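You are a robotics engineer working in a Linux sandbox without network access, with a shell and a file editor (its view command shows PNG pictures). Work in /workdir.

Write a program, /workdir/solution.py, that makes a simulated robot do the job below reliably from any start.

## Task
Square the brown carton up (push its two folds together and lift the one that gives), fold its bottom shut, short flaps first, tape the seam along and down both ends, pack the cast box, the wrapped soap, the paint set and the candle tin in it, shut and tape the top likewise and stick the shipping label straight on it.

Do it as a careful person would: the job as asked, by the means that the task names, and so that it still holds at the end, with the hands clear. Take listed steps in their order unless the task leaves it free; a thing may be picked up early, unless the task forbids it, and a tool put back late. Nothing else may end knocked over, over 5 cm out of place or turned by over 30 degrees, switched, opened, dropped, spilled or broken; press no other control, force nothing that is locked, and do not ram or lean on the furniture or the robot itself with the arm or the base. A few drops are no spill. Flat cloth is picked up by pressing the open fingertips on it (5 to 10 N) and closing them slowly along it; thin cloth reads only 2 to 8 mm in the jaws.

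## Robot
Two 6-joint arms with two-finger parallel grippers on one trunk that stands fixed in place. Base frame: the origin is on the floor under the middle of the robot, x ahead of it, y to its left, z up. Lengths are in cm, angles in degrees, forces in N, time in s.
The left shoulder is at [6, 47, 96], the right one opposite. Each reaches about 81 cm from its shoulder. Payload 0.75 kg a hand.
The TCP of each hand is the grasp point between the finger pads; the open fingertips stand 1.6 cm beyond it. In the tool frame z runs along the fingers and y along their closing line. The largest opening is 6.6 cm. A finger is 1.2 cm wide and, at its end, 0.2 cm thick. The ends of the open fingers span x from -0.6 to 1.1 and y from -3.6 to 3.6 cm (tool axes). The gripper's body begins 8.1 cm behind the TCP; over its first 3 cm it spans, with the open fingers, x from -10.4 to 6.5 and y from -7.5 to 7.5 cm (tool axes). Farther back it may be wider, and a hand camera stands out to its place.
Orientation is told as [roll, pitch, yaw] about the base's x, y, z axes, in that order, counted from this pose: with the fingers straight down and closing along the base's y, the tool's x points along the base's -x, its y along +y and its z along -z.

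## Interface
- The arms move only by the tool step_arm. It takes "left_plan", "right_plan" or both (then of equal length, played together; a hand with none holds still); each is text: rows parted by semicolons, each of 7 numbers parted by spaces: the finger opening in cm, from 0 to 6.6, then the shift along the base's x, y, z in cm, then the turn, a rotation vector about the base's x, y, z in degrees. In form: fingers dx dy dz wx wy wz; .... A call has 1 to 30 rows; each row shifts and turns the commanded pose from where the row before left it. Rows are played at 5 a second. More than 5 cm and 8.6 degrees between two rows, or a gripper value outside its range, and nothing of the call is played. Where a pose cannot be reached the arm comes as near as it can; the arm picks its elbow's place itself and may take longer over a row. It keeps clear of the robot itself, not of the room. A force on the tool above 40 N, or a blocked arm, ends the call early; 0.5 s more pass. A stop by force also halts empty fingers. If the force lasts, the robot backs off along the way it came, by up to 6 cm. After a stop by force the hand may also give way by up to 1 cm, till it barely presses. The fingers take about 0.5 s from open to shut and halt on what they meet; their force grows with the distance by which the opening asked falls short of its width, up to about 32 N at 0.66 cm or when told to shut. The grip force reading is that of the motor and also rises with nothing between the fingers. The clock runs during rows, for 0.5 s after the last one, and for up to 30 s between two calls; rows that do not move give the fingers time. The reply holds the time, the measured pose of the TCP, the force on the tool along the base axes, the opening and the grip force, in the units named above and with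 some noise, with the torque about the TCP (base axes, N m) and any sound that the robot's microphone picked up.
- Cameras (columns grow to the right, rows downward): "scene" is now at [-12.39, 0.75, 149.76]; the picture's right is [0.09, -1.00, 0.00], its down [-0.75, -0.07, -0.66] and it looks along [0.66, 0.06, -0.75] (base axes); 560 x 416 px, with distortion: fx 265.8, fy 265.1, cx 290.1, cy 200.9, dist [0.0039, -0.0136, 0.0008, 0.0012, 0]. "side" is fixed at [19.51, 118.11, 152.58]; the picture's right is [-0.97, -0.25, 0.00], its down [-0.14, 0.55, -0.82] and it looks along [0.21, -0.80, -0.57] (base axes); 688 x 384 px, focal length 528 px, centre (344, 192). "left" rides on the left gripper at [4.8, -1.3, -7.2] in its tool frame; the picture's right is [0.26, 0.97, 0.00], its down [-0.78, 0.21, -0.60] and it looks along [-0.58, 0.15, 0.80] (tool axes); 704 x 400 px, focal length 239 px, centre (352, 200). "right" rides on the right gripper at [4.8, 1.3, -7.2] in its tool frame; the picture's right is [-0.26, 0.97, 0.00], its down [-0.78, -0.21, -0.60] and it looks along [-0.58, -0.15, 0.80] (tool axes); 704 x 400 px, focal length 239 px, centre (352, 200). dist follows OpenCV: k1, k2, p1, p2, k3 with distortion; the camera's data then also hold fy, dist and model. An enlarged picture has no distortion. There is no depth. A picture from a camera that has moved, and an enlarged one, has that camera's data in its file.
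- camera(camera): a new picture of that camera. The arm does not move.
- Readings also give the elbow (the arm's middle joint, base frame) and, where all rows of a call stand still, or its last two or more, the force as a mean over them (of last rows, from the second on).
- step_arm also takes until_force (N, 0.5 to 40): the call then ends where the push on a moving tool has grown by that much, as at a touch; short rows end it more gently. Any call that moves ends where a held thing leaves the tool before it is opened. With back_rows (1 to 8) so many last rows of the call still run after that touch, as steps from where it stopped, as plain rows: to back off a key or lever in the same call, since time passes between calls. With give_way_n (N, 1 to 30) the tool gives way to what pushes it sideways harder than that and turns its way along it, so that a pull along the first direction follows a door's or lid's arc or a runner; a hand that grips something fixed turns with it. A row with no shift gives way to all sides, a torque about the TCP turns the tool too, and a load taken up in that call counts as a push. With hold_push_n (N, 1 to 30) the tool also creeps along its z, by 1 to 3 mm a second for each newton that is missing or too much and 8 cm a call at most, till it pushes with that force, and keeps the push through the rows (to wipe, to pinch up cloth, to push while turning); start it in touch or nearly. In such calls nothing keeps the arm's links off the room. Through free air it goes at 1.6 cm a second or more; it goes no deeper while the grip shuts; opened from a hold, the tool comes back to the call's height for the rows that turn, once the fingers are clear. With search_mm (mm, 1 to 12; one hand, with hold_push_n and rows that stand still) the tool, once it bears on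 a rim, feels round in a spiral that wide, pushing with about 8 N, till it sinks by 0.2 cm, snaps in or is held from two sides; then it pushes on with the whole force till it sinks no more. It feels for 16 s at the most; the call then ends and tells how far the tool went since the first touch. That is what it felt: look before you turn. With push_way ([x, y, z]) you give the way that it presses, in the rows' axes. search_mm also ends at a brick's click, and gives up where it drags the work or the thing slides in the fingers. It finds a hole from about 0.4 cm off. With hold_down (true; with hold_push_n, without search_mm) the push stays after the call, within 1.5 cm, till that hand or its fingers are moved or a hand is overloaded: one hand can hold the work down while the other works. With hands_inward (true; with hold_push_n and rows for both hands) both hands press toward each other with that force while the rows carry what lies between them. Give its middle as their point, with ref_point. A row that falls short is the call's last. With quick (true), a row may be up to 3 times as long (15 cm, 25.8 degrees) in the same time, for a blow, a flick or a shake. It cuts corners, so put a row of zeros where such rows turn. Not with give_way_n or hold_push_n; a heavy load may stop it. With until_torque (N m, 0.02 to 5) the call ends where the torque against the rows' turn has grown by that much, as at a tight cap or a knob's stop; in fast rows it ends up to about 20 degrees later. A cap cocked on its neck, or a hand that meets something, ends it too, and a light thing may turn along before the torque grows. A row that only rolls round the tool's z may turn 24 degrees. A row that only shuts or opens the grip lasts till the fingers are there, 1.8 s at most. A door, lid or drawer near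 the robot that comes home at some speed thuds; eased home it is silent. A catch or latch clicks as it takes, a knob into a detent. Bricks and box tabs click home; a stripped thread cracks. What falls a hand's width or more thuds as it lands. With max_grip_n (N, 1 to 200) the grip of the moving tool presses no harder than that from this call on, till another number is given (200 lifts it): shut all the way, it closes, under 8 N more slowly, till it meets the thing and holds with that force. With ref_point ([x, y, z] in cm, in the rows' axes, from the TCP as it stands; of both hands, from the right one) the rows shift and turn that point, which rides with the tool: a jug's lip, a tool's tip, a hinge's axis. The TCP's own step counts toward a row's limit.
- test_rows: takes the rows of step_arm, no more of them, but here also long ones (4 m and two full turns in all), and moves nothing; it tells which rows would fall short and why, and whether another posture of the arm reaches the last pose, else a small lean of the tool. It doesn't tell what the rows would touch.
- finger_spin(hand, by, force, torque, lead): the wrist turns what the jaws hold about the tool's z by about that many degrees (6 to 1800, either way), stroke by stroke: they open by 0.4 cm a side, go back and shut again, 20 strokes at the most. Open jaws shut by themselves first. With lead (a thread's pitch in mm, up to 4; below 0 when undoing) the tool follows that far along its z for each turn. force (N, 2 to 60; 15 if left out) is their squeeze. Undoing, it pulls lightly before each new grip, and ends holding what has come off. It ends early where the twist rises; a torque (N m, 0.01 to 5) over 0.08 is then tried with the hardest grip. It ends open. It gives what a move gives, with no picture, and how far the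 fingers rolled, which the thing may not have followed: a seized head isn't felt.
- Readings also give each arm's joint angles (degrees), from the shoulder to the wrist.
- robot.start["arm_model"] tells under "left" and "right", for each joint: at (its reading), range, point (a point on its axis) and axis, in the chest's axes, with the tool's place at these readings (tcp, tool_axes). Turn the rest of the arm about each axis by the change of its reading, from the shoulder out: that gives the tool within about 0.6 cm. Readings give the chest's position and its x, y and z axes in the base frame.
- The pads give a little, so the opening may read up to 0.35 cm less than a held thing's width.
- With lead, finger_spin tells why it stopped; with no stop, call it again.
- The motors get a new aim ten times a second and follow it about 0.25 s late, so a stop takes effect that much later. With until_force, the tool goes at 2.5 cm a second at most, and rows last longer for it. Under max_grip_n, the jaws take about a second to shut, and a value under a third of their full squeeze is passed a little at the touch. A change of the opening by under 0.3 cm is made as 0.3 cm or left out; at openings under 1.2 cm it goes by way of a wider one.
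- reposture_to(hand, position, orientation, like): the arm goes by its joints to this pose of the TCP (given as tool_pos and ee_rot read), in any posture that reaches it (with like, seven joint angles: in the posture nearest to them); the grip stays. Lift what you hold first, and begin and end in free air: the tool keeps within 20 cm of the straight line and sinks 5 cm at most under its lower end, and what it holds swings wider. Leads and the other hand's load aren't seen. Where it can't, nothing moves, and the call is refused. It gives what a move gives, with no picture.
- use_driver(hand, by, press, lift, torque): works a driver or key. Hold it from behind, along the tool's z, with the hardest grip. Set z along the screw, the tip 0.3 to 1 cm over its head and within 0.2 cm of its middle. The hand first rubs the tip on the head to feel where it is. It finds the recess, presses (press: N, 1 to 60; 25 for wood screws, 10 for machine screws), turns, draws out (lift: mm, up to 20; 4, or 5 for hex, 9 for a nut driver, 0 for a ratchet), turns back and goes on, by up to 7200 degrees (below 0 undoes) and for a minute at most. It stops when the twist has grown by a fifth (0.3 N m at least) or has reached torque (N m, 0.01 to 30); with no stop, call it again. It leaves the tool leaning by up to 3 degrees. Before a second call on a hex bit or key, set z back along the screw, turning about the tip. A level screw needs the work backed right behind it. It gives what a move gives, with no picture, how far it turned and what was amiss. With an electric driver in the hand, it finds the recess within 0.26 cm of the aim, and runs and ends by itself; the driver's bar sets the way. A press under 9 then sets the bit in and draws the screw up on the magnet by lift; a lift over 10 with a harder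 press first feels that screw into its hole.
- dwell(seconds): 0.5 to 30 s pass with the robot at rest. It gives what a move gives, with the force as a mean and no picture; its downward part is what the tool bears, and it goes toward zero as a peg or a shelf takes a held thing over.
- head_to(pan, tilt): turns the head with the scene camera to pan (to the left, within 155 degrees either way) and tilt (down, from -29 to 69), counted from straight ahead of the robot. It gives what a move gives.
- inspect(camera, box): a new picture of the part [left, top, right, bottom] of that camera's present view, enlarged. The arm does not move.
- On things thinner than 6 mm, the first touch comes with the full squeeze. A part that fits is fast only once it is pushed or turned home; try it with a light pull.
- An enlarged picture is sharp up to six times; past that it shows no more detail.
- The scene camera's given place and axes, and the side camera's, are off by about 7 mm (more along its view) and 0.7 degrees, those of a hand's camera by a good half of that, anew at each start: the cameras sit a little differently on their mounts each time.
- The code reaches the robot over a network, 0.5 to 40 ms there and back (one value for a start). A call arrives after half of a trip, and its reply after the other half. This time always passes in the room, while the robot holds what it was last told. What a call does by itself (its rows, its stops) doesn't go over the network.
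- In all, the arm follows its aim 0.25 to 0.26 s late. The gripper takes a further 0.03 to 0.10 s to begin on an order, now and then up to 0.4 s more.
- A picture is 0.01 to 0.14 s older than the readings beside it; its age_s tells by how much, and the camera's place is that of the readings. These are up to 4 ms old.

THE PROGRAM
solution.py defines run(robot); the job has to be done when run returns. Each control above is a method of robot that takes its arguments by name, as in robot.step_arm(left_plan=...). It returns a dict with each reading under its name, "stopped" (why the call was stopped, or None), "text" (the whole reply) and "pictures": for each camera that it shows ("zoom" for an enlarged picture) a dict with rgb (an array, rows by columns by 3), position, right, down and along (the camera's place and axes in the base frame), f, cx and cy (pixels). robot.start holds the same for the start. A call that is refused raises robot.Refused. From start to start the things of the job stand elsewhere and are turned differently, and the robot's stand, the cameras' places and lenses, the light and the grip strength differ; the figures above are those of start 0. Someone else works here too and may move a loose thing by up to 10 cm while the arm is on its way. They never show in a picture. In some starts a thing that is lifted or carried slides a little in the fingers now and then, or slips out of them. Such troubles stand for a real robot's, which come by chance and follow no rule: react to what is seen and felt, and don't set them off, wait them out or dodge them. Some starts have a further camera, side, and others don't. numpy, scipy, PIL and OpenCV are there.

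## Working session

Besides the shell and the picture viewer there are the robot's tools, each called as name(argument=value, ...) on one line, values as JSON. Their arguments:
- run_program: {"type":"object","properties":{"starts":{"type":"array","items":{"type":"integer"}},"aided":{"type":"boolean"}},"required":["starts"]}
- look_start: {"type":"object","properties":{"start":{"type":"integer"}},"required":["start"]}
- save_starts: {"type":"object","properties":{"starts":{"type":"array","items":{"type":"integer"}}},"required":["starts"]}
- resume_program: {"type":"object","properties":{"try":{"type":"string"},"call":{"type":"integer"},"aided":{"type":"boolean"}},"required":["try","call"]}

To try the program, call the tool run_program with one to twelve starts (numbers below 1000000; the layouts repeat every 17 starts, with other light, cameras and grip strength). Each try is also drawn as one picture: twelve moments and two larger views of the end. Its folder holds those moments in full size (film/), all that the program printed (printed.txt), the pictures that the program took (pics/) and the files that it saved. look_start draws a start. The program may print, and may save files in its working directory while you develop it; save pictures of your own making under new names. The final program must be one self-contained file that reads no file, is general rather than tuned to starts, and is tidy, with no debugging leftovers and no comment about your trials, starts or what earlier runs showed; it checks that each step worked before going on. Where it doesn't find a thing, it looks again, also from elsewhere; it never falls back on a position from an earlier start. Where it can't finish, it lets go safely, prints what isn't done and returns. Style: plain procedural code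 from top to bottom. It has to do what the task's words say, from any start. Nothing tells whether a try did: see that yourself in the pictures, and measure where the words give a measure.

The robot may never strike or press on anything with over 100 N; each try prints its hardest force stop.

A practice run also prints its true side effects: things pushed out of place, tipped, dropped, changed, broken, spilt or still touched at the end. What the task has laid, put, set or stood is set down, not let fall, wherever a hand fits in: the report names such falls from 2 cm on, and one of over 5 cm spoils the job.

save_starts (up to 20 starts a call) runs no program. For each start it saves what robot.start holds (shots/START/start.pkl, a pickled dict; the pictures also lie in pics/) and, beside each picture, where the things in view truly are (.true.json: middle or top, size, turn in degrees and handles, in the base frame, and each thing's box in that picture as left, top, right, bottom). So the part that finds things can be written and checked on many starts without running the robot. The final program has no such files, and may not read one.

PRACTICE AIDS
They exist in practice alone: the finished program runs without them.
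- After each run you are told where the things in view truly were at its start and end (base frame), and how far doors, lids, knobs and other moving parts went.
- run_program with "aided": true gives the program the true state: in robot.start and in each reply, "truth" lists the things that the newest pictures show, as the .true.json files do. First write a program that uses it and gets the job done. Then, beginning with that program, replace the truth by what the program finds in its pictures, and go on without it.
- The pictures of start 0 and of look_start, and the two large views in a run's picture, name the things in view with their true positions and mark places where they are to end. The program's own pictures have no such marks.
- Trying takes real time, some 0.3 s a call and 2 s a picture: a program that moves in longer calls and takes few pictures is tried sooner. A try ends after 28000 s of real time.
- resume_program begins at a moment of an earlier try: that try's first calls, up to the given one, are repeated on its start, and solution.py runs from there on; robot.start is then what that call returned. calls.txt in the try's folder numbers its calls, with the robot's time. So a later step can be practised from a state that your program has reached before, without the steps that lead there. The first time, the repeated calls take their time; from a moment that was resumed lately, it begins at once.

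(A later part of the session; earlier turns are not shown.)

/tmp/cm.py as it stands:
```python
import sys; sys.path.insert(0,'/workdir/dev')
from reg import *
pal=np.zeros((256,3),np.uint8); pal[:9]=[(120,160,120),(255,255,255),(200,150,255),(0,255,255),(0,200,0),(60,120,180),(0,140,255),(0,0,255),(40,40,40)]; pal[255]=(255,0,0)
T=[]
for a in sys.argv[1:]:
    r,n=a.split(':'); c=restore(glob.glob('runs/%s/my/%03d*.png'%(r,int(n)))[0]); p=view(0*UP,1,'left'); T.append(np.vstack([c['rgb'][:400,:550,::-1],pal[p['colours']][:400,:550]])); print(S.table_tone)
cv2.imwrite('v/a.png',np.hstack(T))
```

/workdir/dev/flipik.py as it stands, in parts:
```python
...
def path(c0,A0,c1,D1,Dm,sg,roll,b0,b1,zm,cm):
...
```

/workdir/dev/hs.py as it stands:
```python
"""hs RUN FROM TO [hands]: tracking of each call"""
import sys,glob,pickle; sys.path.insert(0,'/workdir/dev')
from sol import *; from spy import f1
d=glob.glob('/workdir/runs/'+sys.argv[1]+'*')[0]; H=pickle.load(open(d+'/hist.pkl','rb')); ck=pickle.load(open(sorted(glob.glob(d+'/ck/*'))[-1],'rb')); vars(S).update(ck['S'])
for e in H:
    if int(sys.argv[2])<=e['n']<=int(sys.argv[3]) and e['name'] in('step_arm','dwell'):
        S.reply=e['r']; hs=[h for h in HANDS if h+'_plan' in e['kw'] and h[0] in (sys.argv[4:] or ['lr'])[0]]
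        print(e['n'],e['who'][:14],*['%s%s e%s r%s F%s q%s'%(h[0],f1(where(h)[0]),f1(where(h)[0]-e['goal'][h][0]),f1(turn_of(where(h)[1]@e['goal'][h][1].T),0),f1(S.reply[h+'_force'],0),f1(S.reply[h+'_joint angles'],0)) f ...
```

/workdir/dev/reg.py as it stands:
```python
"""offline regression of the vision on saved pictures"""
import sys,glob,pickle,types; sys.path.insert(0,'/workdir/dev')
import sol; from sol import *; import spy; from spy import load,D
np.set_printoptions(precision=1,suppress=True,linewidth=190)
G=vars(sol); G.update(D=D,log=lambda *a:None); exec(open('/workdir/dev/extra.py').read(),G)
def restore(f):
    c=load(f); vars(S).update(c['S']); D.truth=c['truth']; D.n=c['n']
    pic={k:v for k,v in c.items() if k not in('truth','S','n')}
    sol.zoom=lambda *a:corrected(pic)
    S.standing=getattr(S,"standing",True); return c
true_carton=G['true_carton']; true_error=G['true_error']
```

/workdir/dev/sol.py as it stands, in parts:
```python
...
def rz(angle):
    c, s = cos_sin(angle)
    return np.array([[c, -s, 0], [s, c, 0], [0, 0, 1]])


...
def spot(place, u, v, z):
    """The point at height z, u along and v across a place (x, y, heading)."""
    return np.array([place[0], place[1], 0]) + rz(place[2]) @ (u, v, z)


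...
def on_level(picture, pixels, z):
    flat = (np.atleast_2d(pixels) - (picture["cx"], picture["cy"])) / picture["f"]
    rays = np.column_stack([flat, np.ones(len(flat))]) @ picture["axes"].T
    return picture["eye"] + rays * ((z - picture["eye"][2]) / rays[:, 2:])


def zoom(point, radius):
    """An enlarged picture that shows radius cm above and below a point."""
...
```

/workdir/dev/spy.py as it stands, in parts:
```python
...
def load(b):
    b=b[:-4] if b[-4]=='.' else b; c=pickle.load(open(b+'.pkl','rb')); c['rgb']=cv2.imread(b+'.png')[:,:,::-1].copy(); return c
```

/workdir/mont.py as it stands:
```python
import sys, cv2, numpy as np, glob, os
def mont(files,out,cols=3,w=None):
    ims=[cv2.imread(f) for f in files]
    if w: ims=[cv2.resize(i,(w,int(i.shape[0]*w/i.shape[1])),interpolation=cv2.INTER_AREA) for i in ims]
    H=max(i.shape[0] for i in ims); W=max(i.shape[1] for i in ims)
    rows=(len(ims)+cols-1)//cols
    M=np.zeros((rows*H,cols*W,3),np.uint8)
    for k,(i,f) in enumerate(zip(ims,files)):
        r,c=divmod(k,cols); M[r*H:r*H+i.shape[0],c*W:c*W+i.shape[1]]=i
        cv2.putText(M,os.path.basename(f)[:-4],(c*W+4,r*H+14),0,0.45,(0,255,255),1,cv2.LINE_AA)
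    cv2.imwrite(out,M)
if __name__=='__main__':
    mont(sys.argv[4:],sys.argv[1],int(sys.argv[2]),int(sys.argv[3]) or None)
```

```bash
cd /workdir; cat build; python3 /tmp/cm.py 088_start261:360 088_start259:503 088_start256:461; grep -c . runs/088_start256/calls.txt; sed -n '350,358p' runs/088_start256/calls.txt | cut -c1-80; python3 - <<'EOF'
import pickle,glob
last=None
for f in sorted(glob.glob('/workdir/runs/084_start206/my/*.pkl')):
    t=pickle.load(open(f,'rb'))['truth'].get('red tape gun')
    if t and t['centre'][2]<80 and t['centre']!=last: print(f[-30:],t['centre'],t['yaw'],t['tilt']); last=t['centre']
EOF
```

```text
#!/usr/bin/env python3
"""build [final] | build [RUN STEP] [-u LAST]; lines ending in #dev are dropped from the final"""
import sys,glob,pickle,os,re
os.chdir('/workdir'); a=sys.argv[1:]
src=''.join(open(f).read() for f in sorted(glob.glob('dev/src/*.py')))
clean=''.join(l for l in src.splitlines(True) if not l.rstrip().endswith('#dev')).rstrip()+'\n'
open('dev/sol.py','w').write(clean)
if a==['final']: open('solution.py','w').write(clean); compile(clean,'s','exec'); print('final',len(clean.splitlines()),'lines'); sys.exit()
until=None; resume=None; exp=''
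if '-x' in a: i=a.index('-x'); exp=open(a[i+1]).read(); a=a[:i]+a[i+2:]
if '-u' in a: i=a.index('-u'); until=int(a[i+1]); a=a[:i]+a[i+2:]
if a:
    run=os.path.basename(sorted(glob.glob('runs/'+a[0]+('' if '_' in a[0] else '*')))[0]); resume=(run,int(a[1]))
    print('try',run,'call',pickle.load(open('runs/%s/ck/%02d.pkl'%resume,'rb'))['n'])
src+='\nimport sys; sys.path.insert(0,"/workdir/dev")\nfrom spy import log,st,D,flaps,drive\nexec(open("/workdir/dev/extra.py").read())\ndef run(robot): drive(robot,globals(),%r,%r)\n'%(resume,until)
src+=exp
compile(src,'s','exec'); open('solution.py','w').write(src)
[-0.1 -0.2  5.3]
[-0.1 -0.2  5.3]
[-0.1 -0.1  5.2]
614
350 672.0 s test_rows
351 672.0 s test_rows
352 672.0 s test_rows
353 672.0 s test_rows
354 672.0 s test_rows
355 672.0 s test_rows
356 675.2 s step_arm
357 675.2 s inspect
358 677.0 s step_arm
6/my/019_z_calibrate-drive.pkl [42.1, -38.9, 76.9] 43.0 0
/my/146_z_view-view_things.pkl [46.6, -35.7, 76.7] 62.0 176
/my/240_z_view-view_things.pkl [33.0, -60.0, 76.7] 141.0 176
```

View /workdir/v/a.png

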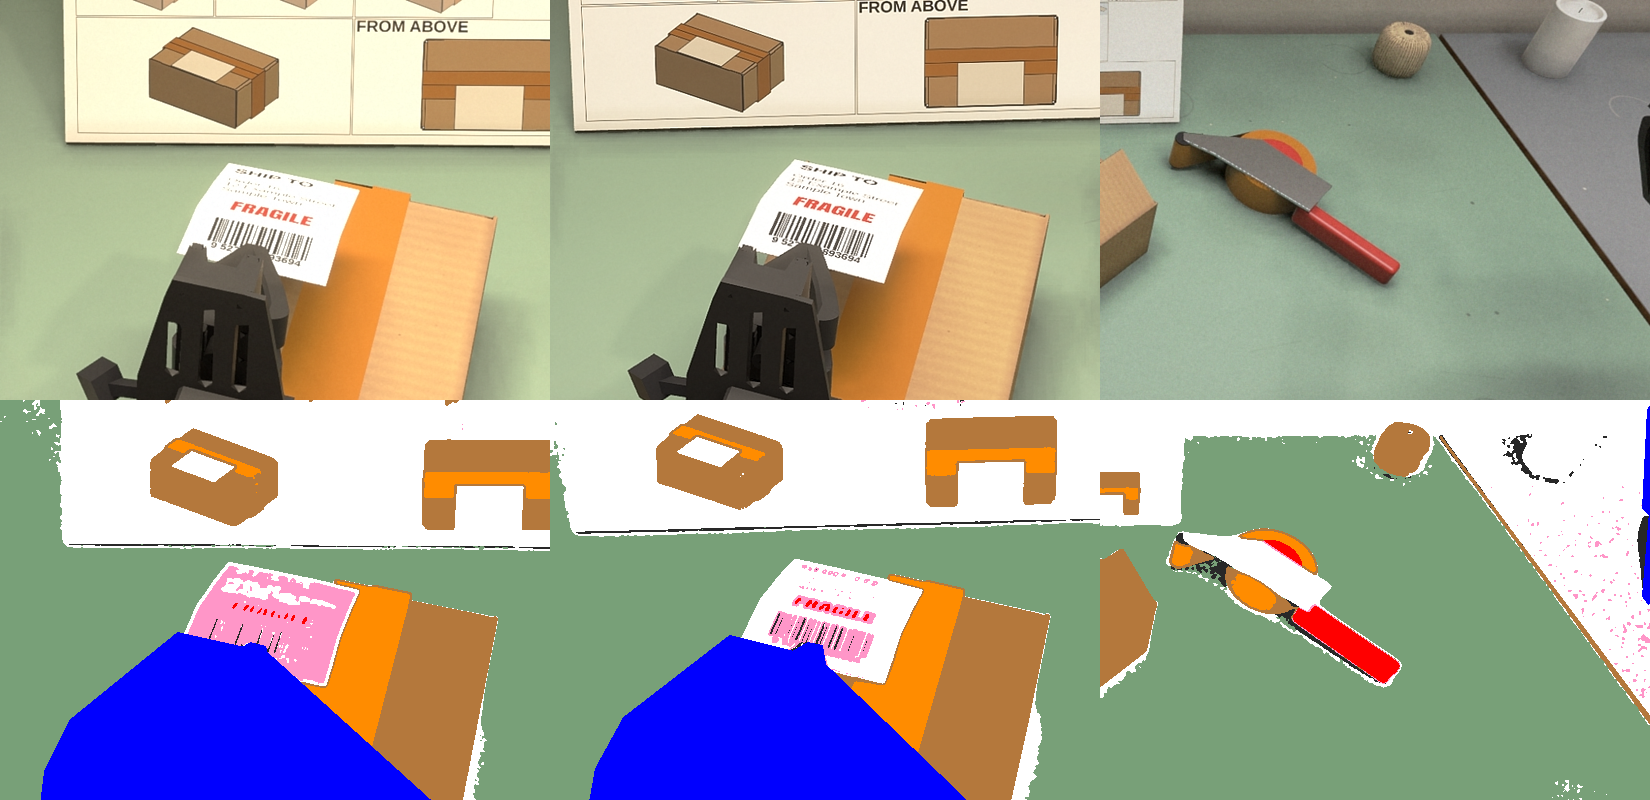

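```bash
cd /workdir; cat > /tmp/t7.py <<'EOF'
import sys; sys.path.insert(0,'/workdir/dev')
from reg import *
c=restore(glob.glob('runs/088_start256/my/461*.png')[0]); p=sol.zoom(); t=D.truth['red tape gun']
pl=np.array([50.4+.2,-37.6+.6,43])
for px,z in (([(80,133),(175,142),(210,170),(232,186),(218,210),(160,180),(78,141)],79.6),([(203,208),(300,265),(290,280),(195,217)],77.6)):
    print((on_level(p,np.array(px,float),z)-spot(pl,0,0,0))@rz(43))
c=restore(glob.glob('runs/088_start261/my/360*.png')[0]); print(c['rgb'][215,230],c['rgb'][230,340])
EOF
python3 /tmp/t7.py; grep -v test_rows runs/088_start256/calls.txt | sed -n '350,353p'; ls runs/088_start265/film | head -20; cat /tmp/p1.py; cat dev/world.py
```

```text
[[15.1  4.4 79.6]
 [ 5.1 -3.7 79.6]
 [-0.8 -2.6 79.6]
 [-4.1 -2.2 79.6]
 [-4.9  2.7 79.6]
 [ 2.8  3.7 79.6]
 [14.3  5.8 79.6]]
[[ -3.    2.   77.6]
 [-15.4   1.3  77.6]
 [-15.5   4.2  77.6]
 [ -3.    4.   77.6]]
[254 255 254] [255 254 252]
413 807.8 s inspect
414 811.7 s step_arm
415 811.8 s inspect
416 818.4 s step_arm
00_0s.png
01_14s.png
02_28s.png
03_53s.png
04_76s.png
05_96s.png
06_111s.png
07_134s.png
08_163s.png
09_192s.png
10_220s.png
11_263s.png
import sys; sys.path.insert(0,'/workdir/dev')
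from world import *
for s in map(int,sys.argv[1:]):
    setup(s); t0=time.time(); S.flaps=dict(hinge=BOTTOM_UP,short=0,left=0,right=0)
    flat,tube,u=plan_squaring(0,under_right_fold,True); r0=ROOMS[-1]
    def room_of(place, least):
        return least_of(least, lambda: floor_room(OVERHANG, [place]) + 1, lambda: floor_room(TUBE, [place]) + 0.5,
                        lambda: slack([{"right": astride_right_fold(place, 136)}] + to_side_flaps(place), least) - 0.5)
    tube = sol.choose([(0.03 * abs(tube[1] + v + 4), across(tube, v)) for v in range(0, 13, 2)], room_of, 1.2)[0]
    S.carton=tube; place,dip=plan_standing(); r1=ROOMS[-1]
    end=np.r_[spot(place,-19.85,0,0)[:2],place[2]]; gaps=[]
    for t in np.linspace(0,1,21):
        p=tube+(end-tube)*t**3; c,s_=cos_sin(max(0,(dip-34)*t-9)); up=min(2.2,12*t)*(t>0.15)
        gaps.append(clearance(placed(np.array([(12.2-d*c,v,TABLE+up+d*s_) for d in np.linspace(5,24.4,30) for v in(-11.2,11.2)]),p),[ROOM['deck']]))
    note_carton(np.r_[spot(place,4 if s==0 else 1.5,0,0)[:2],place[2]+90]); cl=place_for(closing_room,range(145,176,5))
    print(s,'sq',flat,tube,'%.1f'%r0,'stand',place,dip,'%.1f deck %.1f'%(r1,min(gaps)),'close',cl,'%.1f way %.1f'%(ROOMS[-1],way_room(cl,-9)),'t%.0f'%(time.time()-t0),flush=True)
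"""true layouts for offline planning"""
import sys,pickle,glob,time; sys.path.insert(0,'/workdir/dev')
import sol; from sol import *; from spy import load
np.set_printoptions(precision=1,suppress=True,linewidth=190)
N={'feeder':'label feeder','tape gun':'red tape gun'}
def truths():
    try: return pickle.load(open('/workdir/dev/truths.pkl','rb'))
    except OSError: pass
    from layouts import things
    T={s:dict(things(s)) for s in range(17)}
    for f in glob.glob('/workdir/runs/06[34]_*/my/*survey*.pkl'): T[int(f.split('start')[1].split('/')[0])%17].update(pickle.load(open(f,'rb'))['truth'])
    pickle.dump(T,open('/workdir/dev/truths.pkl','wb')); return T
def setup(s):
    T=truths()[s]
    if s==16: T={'label feeder':dict(centre=[52,28],yaw=-90),'red tape gun':dict(centre=[48,-42],yaw=30),**T}
    pass; S.zero={h:np.zeros(6) for h in HANDS}; S.load={h:[] for h in HANDS}; S.places={}; S.taken=set(); S.blocks=dict(ROOM); S.width={h:OPEN for h in HANDS}
    for n in LYING:
        t=T.get(N.get(n,n))
        if t: note(n,np.r_[t['centre'][:2],t['yaw']+90*(n=='feeder')])
        else: print('no',n)
    foot=T['leaflet']['centre'][0]-10.5 if 'leaflet' in T else 62+14*(s==0); S.table_x=(32 if s==0 else 18,foot); S.blocks.update({('leaflet',i):((foot+20+3.8*i,T['leaflet']['centre'][1] if 'leaflet' in T else T['brown carton']['centre'][1]-5,0),20,25,top) for i,top in enumerate((80,86,92,101))})
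    t=T['brown carton']; S.carton=np.r_[t['centre'][:2],t['yaw']+90]
_c=sol.choose; ROOMS=[]
def ch(*a):
    r=_c(*a); ROOMS.append(r[1]); return r
sol.choose=ch
def why(steps,tag=''):
    for i,st in enumerate(steps):
        for h,pose in st.items():
            pts=hand_points(pose,OPEN,S.load[h]); c={k:clearance(pts,[b]) for k,b in S.blocks.items() if k not in('table','carton')}; k=min(c,key=c.get)
            q=inverse(h,pose); r=reach(h,pose)
            if c[k]<1.5 or r<6: print('    ',tag,i,h,'reach %.0f'%r,q.round(0) if r<6 else '',k,'%.1f'%c[k])
def whyf(points,places,tag=''):
    P=np.vstack([placed(points,p) for p in places]); c={k:clearance(P,[b]) for k,b in S.blocks.items() if k not in('table','carton')}; print('    ',tag,{k:round(float(v),1) for k,v in c.items() if v<2})

S.flaps=dict(hinge=BOTTOM_UP,short=0,left=0,right=0); S.slip=np.zeros(6)
```

```bash
cd /workdir; python3 mont.py v/a.png 3 560 runs/088_start265/my/068*.png runs/088_start265/my/090*.png runs/088_start265/my/10[0-5]*.png; python3 dev/hs.py 088_start265 72 84 l | cut -c1-190; ./lgs 088_start265 4 4 | cut -c1-140 | head
```

```text
72 jaws<tip_up l(23.9,-6.5,85.0) e(0.1,0.3,-0.3) r(0,0,0) F(-1,-1,2) q(90,53,0,61,-59,82,116) lw=90 rw=90 | (35.5,-16.5,74.2) -85 0
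73 tip_up<stand_o l(30.2,-5.2,98.5) e(6.7,-3.4,-2.9) r(3,-21,-1) F(-2,7,-1) q(71,54,0,17,-20,106,76) lbf=4 lw=90 rw=90 | (32.2,-15.6,83.8) -84 42
74 tip_up<stand_o l(22.7,-0.8,99.4) e(0.2,0.0,-0.2) r(0,0,1) F(-5,12,-6) q(67,33,0,52,6,97,82) rbf=4 lw=91 rw=91 | (18.8,-12.4,85.7) -79 69
75 tip_up<stand_o l(33.9,0.8,98.7) e(-0.5,-0.4,1.8) r(-2,-0,0) F(-9,10,11) q(55,43,0,36,6,103,70) rbf=7 ltf=8 lw=88 rw=88 | (24.8,-10.8,88.3) -78 93
76 lift<tip_up l(34.5,1.1,99.8) e(0.2,-0.1,-0.2) r(-0,0,-0) F(-5,8,-3) q(55,51,0,19,6,114,70) rbf=4 lw=89 rw=89 | (25.1,-11.0,90.1) -79 94
77 tip_up<stand_o l(22.5,-0.8,100.8) e(0.8,0.2,0.1) r(0,-0,1) F(9,-9,8) q(68,33,0,49,5,100,83) rbf=4 lw=94 rw=94 | (17.6,-12.6,87.3) -81 72
78 tip_up<stand_o l(23.3,-0.7,99.5) e(0.1,0.0,-0.1) r(0,-0,1) F(-5,13,-6) q(67,33,0,52,5,97,81) rbf=4 lw=90 rw=90 | (22.4,-11.5,84.8) -79 57
79 tip_up<stand_o l(34.4,1.2,99.2) e(0.1,-0.1,2.3) r(-3,-1,1) F(-7,8,14) q(55,42,0,36,6,102,70) lbf=-6 rbf=8 lw=92 rw=92 | (29.0,-10.8,86.4) -78 77
80 lift<tip_up l(34.6,1.3,99.8) e(0.3,0.1,-0.2) r(-0,0,0) F(-6,11,-3) q(55,49,0,22,6,112,70) lw=90 rw=90 | (28.7,-10.5,87.7) -80 78
81 tip_up<stand_o l(19.4,-1.2,99.8) e(0.6,0.3,0.0) r(0,-0,1) F(7,-10,6) q(71,31,0,55,5,96,86) lw=93 rw=93 | (17.6,-12.4,85.5) -81 59
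82 tip_up<stand_o l(20.1,-1.2,99.4) e(0.2,0.1,-0.1) r(0,-0,1) F(-3,12,-4) q(70,31,0,55,5,96,85) kbf=-4 rbf=3 lw=92 rw=92 | (22.2,-11.6,84.3) -80 48
83 tip_up<stand_o l(33.5,0.8,98.6) e(-0.8,-0.4,1.6) r(-2,-0,-0) F(-11,9,9) q(56,42,0,37,6,102,70) rbf=7 lw=90 rw=90 | (33.8,-9.5,83.8) -79 55
84 lift<tip_up l(34.4,1.3,99.8) e(0.1,0.0,-0.2) r(-0,0,-0) F(-7,10,-4) q(55,49,0,22,6,112,70) lw=90 rw=90 | (34.4,-9.5,85.3) -80 56
 93 == 4 shutting and taping the bottom t=221 wall=460
 93 chose [ 34.5 -12. 165. ] room 0.8
 95 carton [ 29.83 -10.8 103.69] [7.24 0.86 2.69] 0.77 lw=85 rw=85 | (30.1,-10.2,78.7) -79 23
 98 pinched l e(-0.0,0.3,-0.2) F(-3,2,0) w0.0 r e(-0.0,-0.4,-0.3) F(-1,-2,1) w0.0 | (31.0,-10.2,74.2) -83 0
 99 shifted l e(-0.1,0.2,-0.5) F(-1,4,0) w0.0 r e(-0.1,-0.4,-0.5) F(-0,0,3) w0.0 | (31.0,-10.2,74.2) -83 0
103 carton [ 32.8 -11.08 154.13] [ 9.39 0.05 57.13] 0.64 0 0 0 | (31.0,-10.2,74.2) -83 0
104 carton [ 24.54 -10.7 185. ] [ 1.13 0.43 88. ] 0.73 0 0 0 | (31.0,-10.2,74.2) -83 0
105 carton [ 24.6 -10.71 184.94] [ 1.19 0.42 87.94] 0.74 0 0 0 | (31.0,-10.2,74.2) -83 0
105 FAILED Trouble('the carton does not stand as it should') | (31.0,-10.2,74.2) -83 0 
```

View /workdir/v/a.png

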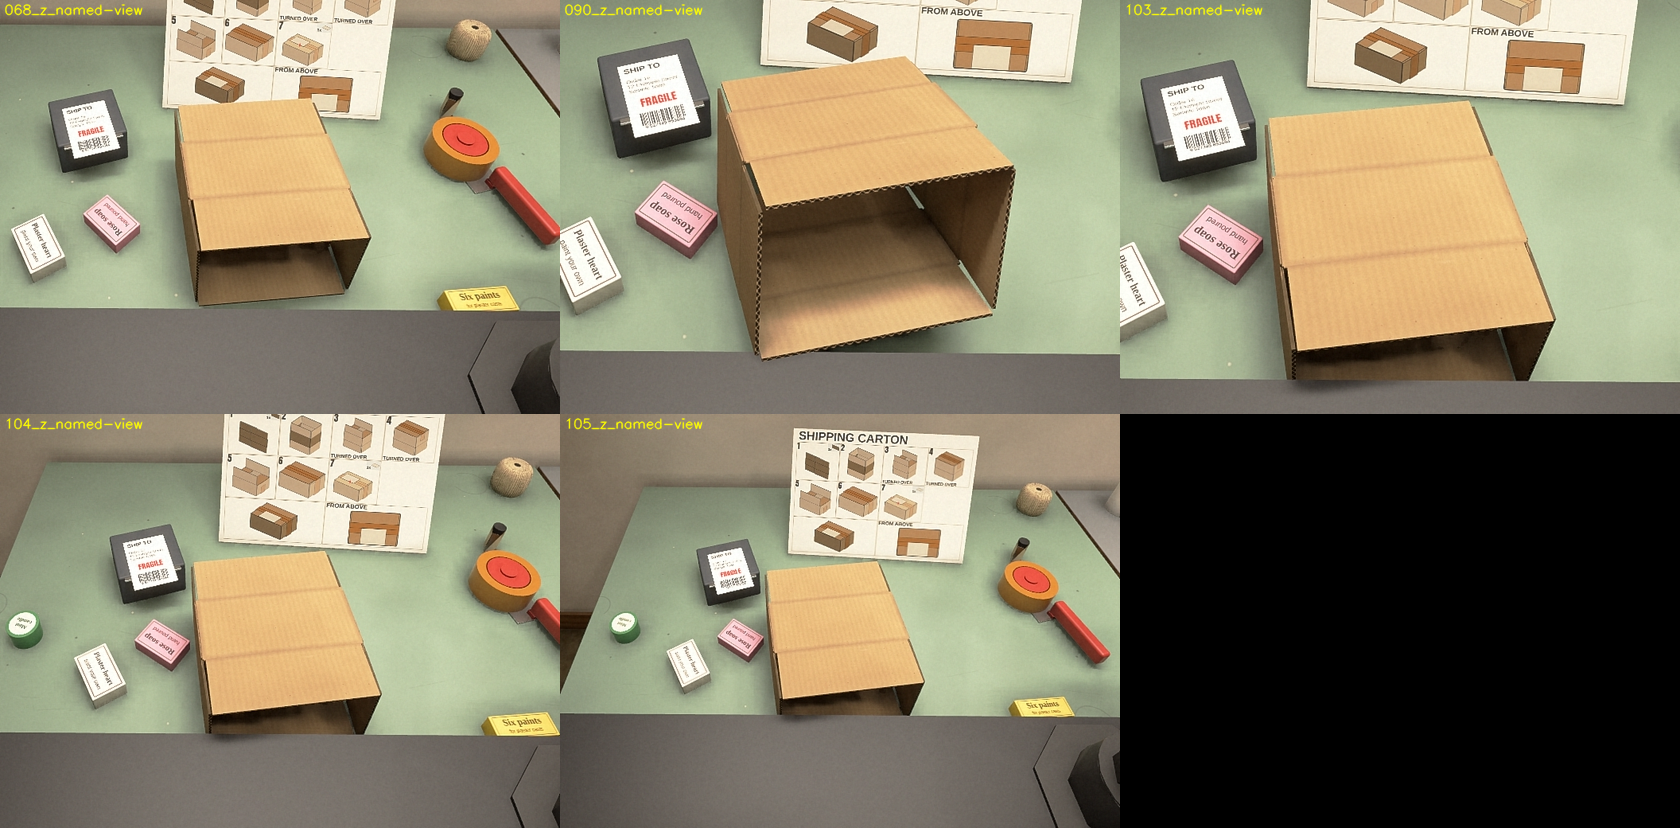

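```bash
cd /workdir; wc -l dev/src/*.py; cat dev/src/10_base.py
```

```text
  349 dev/src/10_base.py
   56 dev/src/20_camera.py
   84 dev/src/30_cal.py
  328 dev/src/40_see.py
   55 dev/src/50_plan.py
  257 dev/src/60_square.py
  238 dev/src/70_flaps.py
  235 dev/src/80_tape.py
  252 dev/src/85_pack.py
   95 dev/src/90_label.py
   46 dev/src/99.py
 1995 total
"""Squares, closes, tapes, packs and labels a carton with two arms and the head camera."""
from itertools import islice
from types import SimpleNamespace

import cv2
import numpy as np
from scipy.optimize import least_squares
from scipy.spatial.transform import Rotation

HANDS = ("left", "right")
SIDE = {"left": 1, "right": -1}
UP = np.array([0.0, 0.0, 1.0])
TABLE = 74.0
OPEN = 6.6

S = SimpleNamespace()  # all that the program has been told or has found out


class Trouble(Exception):
    """A step that cannot be finished."""


class Snag(Trouble):
    """The tape gun has caught on something."""


# ---------------------------------------------------------------- geometry
def turn(vector):
    return Rotation.from_rotvec(np.radians(vector)).as_matrix()


def turn_of(R):
    return np.degrees(Rotation.from_matrix(R).as_rotvec())


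def cos_sin(angle):
    return np.cos(np.radians(angle)), np.sin(np.radians(angle))


def rx(angle):
    c, s = cos_sin(angle)
    return np.array([[1, 0, 0], [0, c, -s], [0, s, c]])


def ry(angle):
    c, s = cos_sin(angle)
    return np.array([[c, 0, s], [0, 1, 0], [-s, 0, c]])


def rz(angle):
    c, s = cos_sin(angle)
    return np.array([[c, -s, 0], [s, c, 0], [0, 0, 1]])


def wrap(angle, period=360):
    return (angle + period / 2) % period - period / 2


def spot(place, u, v, z):
    """The point at height z, u along and v across a place (x, y, heading)."""
    return np.array([place[0], place[1], 0]) + rz(place[2]) @ (u, v, z)


def lean(heading, dip, roll=0):
    """Hand axes: fingers toward a heading, dip degrees under level; at roll 0 the hand camera is below."""
    return rz(heading) @ ry(dip + 90) @ rz(roll)


def shifted(pose, by):
    return pose[0] + np.asarray(by, float), pose[1]


def raised(poses, cm):
    return {h: shifted(pose, cm * UP) for h, pose in poses.items()}


def backed(pose, cm):
    return shifted(pose, -cm * pose[1][:, 2])


# ---------------------------------------------------------------- the arms (a pose is fingertip, hand axes)
SHOULDER = {"left": np.array([6.0, 47, 96]), "right": np.array([6.0, -47, 96])}
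UPPER_ARM, FOREARM = np.array([5.955, 0, 30.0]), 30.0
TCP_TO_TIP = np.array([0.25, 0, 1.6])
WRIST_TO_TIP = TCP_TO_TIP + (0, 0, 19.98)
LOWEST = np.array([-175, -104, 0, -175, 10, -175])
HIGHEST = np.array([175, 70, 166, 175, 126, 175])
PLAY = np.array([0.2, 0.82, 0.5, 0, 0, 0])  # how far each joint trails its aim
PARKED = {h: (np.array([27, 56 * SIDE[h], 104.0]), lean(0, 90)) for h in HANDS}


def forward(h, q):
    s = -SIDE[h]
    R = rz(s * q[0]) @ ry(q[1])
    elbow = SHOULDER[h] + R @ UPPER_ARM
    R = R @ ry(q[2])
    wrist = elbow + R[:, 2] * FOREARM
    R = R @ rz(s * q[3]) @ ry(q[4]) @ rz(s * q[5])
    return wrist + R @ WRIST_TO_TIP, R


def inverse(h, pose):
    """Joint angles for a pose; one that is too far gives the stretched arm."""
    s, upper = -SIDE[h], np.linalg.norm(UPPER_ARM)
    w = pose[0] - pose[1] @ WRIST_TO_TIP - SHOULDER[h]
    bend = np.arccos(np.clip((w @ w - upper**2 - FOREARM**2) / (2 * upper * FOREARM), -1, 1))
    slant = np.arctan2(UPPER_ARM[0], UPPER_ARM[2])
    rise = np.arctan2(np.hypot(w[0], w[1]), w[2]) - np.arctan2(FOREARM * np.sin(bend), upper + FOREARM * np.cos(bend))
    q1, q2, q3 = np.degrees([np.arctan2(w[1], w[0]), rise - slant, bend + slant])
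    M = (rz(q1) @ ry(q2 + q3)).T @ pose[1]
    q4, q5, q6 = np.degrees([np.arctan2(M[1, 2], M[0, 2]), np.arccos(np.clip(M[2, 2], -1, 1)),
                             np.arctan2(M[2, 1], -M[2, 0])])
    return np.array([s * q1, q2, q3, s * q4, q5, s * q6])


def stretch(h, pose):
    return np.linalg.norm(pose[0] - pose[1] @ WRIST_TO_TIP - SHOULDER[h])


def reach(h, pose):
    """Degrees that the joint nearest to its end has left in a pose; a cm that is left to stretch counts as four."""
    q = inverse(h, pose) - S.zero[h]
    return min((q - LOWEST).min(), (HIGHEST - q).min(), 4 * (60.1 - stretch(h, pose)))


def read_joints(h):
    roll, pitch, yaw = S.reply[h + "_ee_rot"]
    R = rz(yaw) @ ry(pitch) @ rx(roll) @ ry(180)
    return inverse(h, (np.array(S.reply[h + "_tool_pos"]) + R @ TCP_TO_TIP, R))


def where(h):
    return forward(h, read_joints(h) + S.zero[h])


def opening(h):
    return S.reply[h + "_width"]


def behind(h):
    """From the commanded fingertip to the true one."""
    return where(h)[0] - S.goal[h][0]


def ask(control, **arguments):
    reply = getattr(S.robot, control)(**arguments)
    if "left_tool_pos" in reply:
        S.reply = {name: value for name, value in reply.items() if name != "pictures"}
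    S.heard += "".join(line for line in reply["text"].splitlines() if line.startswith("heard"))
    return reply


def anchor(h):
    """Count the next rows from where the hand has come to rest."""
    S.goal[h] = where(h)
    S.aim[h] = forward(h, read_joints(h) + S.lag[h])


def rows_for(h, path):
    rows, q = [], inverse(h, S.goal[h])
    for pose in path:
        before, q = q, inverse(h, pose)
        S.lag[h] = np.clip(S.lag[h] + np.clip(8 * (q - before), -PLAY, PLAY), -PLAY, PLAY)
        (p0, R0), (p1, R1) = S.aim[h], forward(h, q - S.zero[h] + S.lag[h])
        step = (p1 - R1 @ TCP_TO_TIP) - (p0 - R0 @ TCP_TO_TIP)
        rows.append(" ".join("%.3f" % v for v in (S.width[h], *step, *turn_of(R1 @ R0.T))))
        S.goal[h], S.aim[h] = pose, (p1, R1)
    return "; ".join(rows)


def play(paths, **options):
    """Play one pose a row for each hand; tells whether all rows ran."""
    count = max(len(path) for path in paths.values())
    paths = {h: path + [path[-1]] * (count - len(path)) for h, path in paths.items()}
    for part in np.array_split(np.arange(count), -(-count // 30)):
        plans = {h + "_plan": rows_for(h, [paths[h][i] for i in part]) for h in paths}
        reply = ask("step_arm", **plans, **options)
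        if reply["stopped"] or "out of reach" in reply["text"]:
            for h in paths:
                S.lag[h] = np.zeros(6)
                anchor(h)
            return False
    return True


def press(left=None, right=None, cm=0.8, degrees=5, **options):
    """Straight lines through poses, counted from the last command, so that a push is kept."""
    stops = {h: [v] if isinstance(v, tuple) else v for h, v in zip(HANDS, (left, right)) if v is not None}
    last, paths = {h: S.goal[h] for h in stops}, {h: [] for h in stops}
    for i in range(max(len(v) for v in stops.values())):
        ahead = {h: v[min(i, len(v) - 1)] for h, v in stops.items()}
        legs = {h: (ahead[h][0] - last[h][0], turn_of(ahead[h][1] @ last[h][1].T)) for h in stops}
        count = int(max(max(np.linalg.norm(d) / cm, np.linalg.norm(w) / degrees) for d, w in legs.values()) + 0.99)
        for h, (d, w) in legs.items():
            paths[h] += [(last[h][0] + d * t, turn(w * t) @ last[h][1]) for t in np.linspace(0, 1, max(count, 1) + 1)[1:]]
        last = ahead
    return play(paths, **options)


def move(left=None, right=None, cm=2.5, **options):
    """Straight lines through free air."""
    for h, stops in zip(HANDS, (left, right)):
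        if stops is not None:
            anchor(h)
    return press(left, right, cm=cm, degrees=6, **options)


def arrive(**poses):
    """Move to poses and correct what is left."""
    for _ in range(3):
        move(**poses, cm=1.5)
        if max(np.linalg.norm(where(h)[0] - pose[0]) for h, pose in poses.items()) < 0.45:
            return True
    return False


def lift(cm, *hands):
    return press(**{h: shifted(S.goal[h], cm * UP) for h in hands}, cm=2)


def back_off(ways):
    return move(**{h: shifted(where(h), way) for h, way in ways.items()})


def jaws(force=200, **widths):
    S.width.update(widths)
    return play({h: [S.goal[h]] * 2 for h in widths}, max_grip_n=force)


def per_hand(steps):
    """A list of {hand: pose} as {hand: list of poses}."""
    return {h: [step[h] for step in steps] for h in steps[0]}


# ---------------------------------------------------------------- keeping clear
def grid(xs, ys, zs):
    return np.array([(x, y, z) for x in xs for y in ys for z in zs], float)


HAND_BODY = np.vstack([grid((-2, 2), (-7.5, -4, 0, 4, 7.5), (-8.6, -11)), grid((4, 6.5), (-2, 2), (-9.7, -13)),
                       grid((-6.5, -9, -11.5), (-2.2, 2.2), (-11, -15)), grid((-3, 3), (-3, 3), (-16, -21, -25))])
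ROOM = {"table": ((40, 0, 0), 200, 200, TABLE), "deck": ((-12.5, 0, 0), 30, 62, 83.0),
        "mast": ((-22, 0, 0), 5, 5, 150.0)}  # each a block: place, half length, half width, top


def hand_points(pose, width, load=()):
    fingers = [(x * (0.4 + 0.33 * d), y * (width / 2 + 0.2 + 0.3 * d), -d)
               for d in (0, 2.5, 5, 7.5) for x in (-1, 1) for y in (-1, 1)]
    return pose[0] + np.vstack([fingers, HAND_BODY, *load]) @ pose[1].T


def clearance(points, blocks):
    gaps = [99.0]
    for place, half_length, half_width, top in blocks:
        local = np.abs((points - spot(place, 0, 0, 0)) @ rz(place[2]))
        gaps.append(np.max([local[:, 0] - half_length, local[:, 1] - half_width, points[:, 2] - top], axis=0).min())
    return min(gaps)


def apart(a, b):
    return np.linalg.norm(a[:, None] - b[None], axis=2).min()


def joint_path(h, poses):
    path = []
    for a, b in zip(poses, poses[1:]):
        qa, qb = inverse(h, a), inverse(h, b)
        fine = [forward(h, qa + (qb - qa) * t) for t in np.linspace(0, 1, 13)]
        size = max(max(np.linalg.norm(p[0] - o[0]) / 3.6, np.linalg.norm(turn_of(p[1] @ o[1].T)) / 7)
                   for o, p in zip(fine, fine[1:]))
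        count = int(max(12 * size, np.abs(qb - qa).max() / 9)) + 1
        path += [forward(h, qa + (qb - qa) * t) for t in np.linspace(0, 1, count + 1)[1:]]
    return path


def route(h, goal, others):
    """The first of some ways to a pose that keeps clear of all things and of the other hand's points."""
    def room(pose):
        points = hand_points(pose, max(S.width[h], opening(h)), S.load[h])
        return min(clearance(points, S.blocks.values()), apart(points, others) - 2.5)

    start, best = where(h), (-99, None)
    enough = min(2.5, room(start) - 0.3, room(goal) - 0.3)
    out = np.array([-0.4, SIDE[h], 0.6])
    detours = [(0 * UP, 0 * UP)] + [(a * d, b * d) for d in (5 * UP, 10 * UP, 8 * out, 16 * UP, 15 * out)
                                    for a, b in ((1, 0), (0, 1), (1, 1))]
    for middle in ([], [PARKED[h]]):
        for first, last in detours:
            poses = [start] + [shifted(start, first)] * bool(first.any()) + middle
            poses += [shifted(goal, last)] * bool(last.any()) + [goal]
            if all(reach(h, pose) > 8 for pose in poses[1:-1]):
                path = joint_path(h, poses)
                gap = min(room(pose) for pose in path)
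                if gap >= enough:
                    return path
                best = max(best, (gap, path), key=lambda pair: pair[0])
    if best[0] < min(0, enough - 1):
        raise Trouble("the %s hand finds no free way" % h)
    return best[1]


def travel(**goals):
    """Bring the hands to poses by free ways, together where they cannot meet."""
    def points(h, pose):
        return hand_points(pose, S.width[h], S.load[h])

    paths = {}
    for h, other in (HANDS, HANDS[::-1]):
        if h in goals:
            anchor(h)
            paths[h] = route(h, goals[h], points(other, goals.get(other) or where(other)))
    turns = [paths]
    if len(paths) == 2:
        count = max(len(path) for path in paths.values())
        both = {h: path + [path[-1]] * (count - len(path)) for h, path in paths.items()}
        if min(apart(points("left", a), points("right", b)) for a, b in zip(*both.values())) < 4:
            turns = [{"right": route("right", PARKED["right"], points("left", where("left")))},
                     {"left": paths["left"]}, {"right": joint_path("right", [PARKED["right"], goals["right"]])}]
    for part in turns:
        if not play(part):
            return False
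    return True


def clear_of_trunk(h, pose):
    """Ask whether the arm would come down to a pose that is near the robot's trunk."""
    kept, path = (S.goal[h], S.aim[h], S.lag[h]), joint_path(h, [where(h), shifted(pose, (6, 0, 22))])
    rows = rows_for(h, path[::-4][::-1] + [shifted(pose, (-0.3, 0, -0.1))])
    S.goal[h], S.aim[h], S.lag[h] = kept
    return "robot's body" not in ask("test_rows", **{h + "_plan": rows})["text"]


def park(*hands):
    return travel(**{h: PARKED[h] for h in hands or HANDS if h not in S.busy})


def put_back(h):
    """Set what a hand holds down where it was taken."""
    hold, height, least_opening = S.taken_from[h]
    for _ in range(3):
        if travel(**{h: shifted(hold, height * UP)}):
            break
    if opening(h) > least_opening:
        press(**{h: hold}, cm=1.6)
    jaws(**{h: OPEN})
    S.load[h] = []
    back_off({h: 9 * UP})
```

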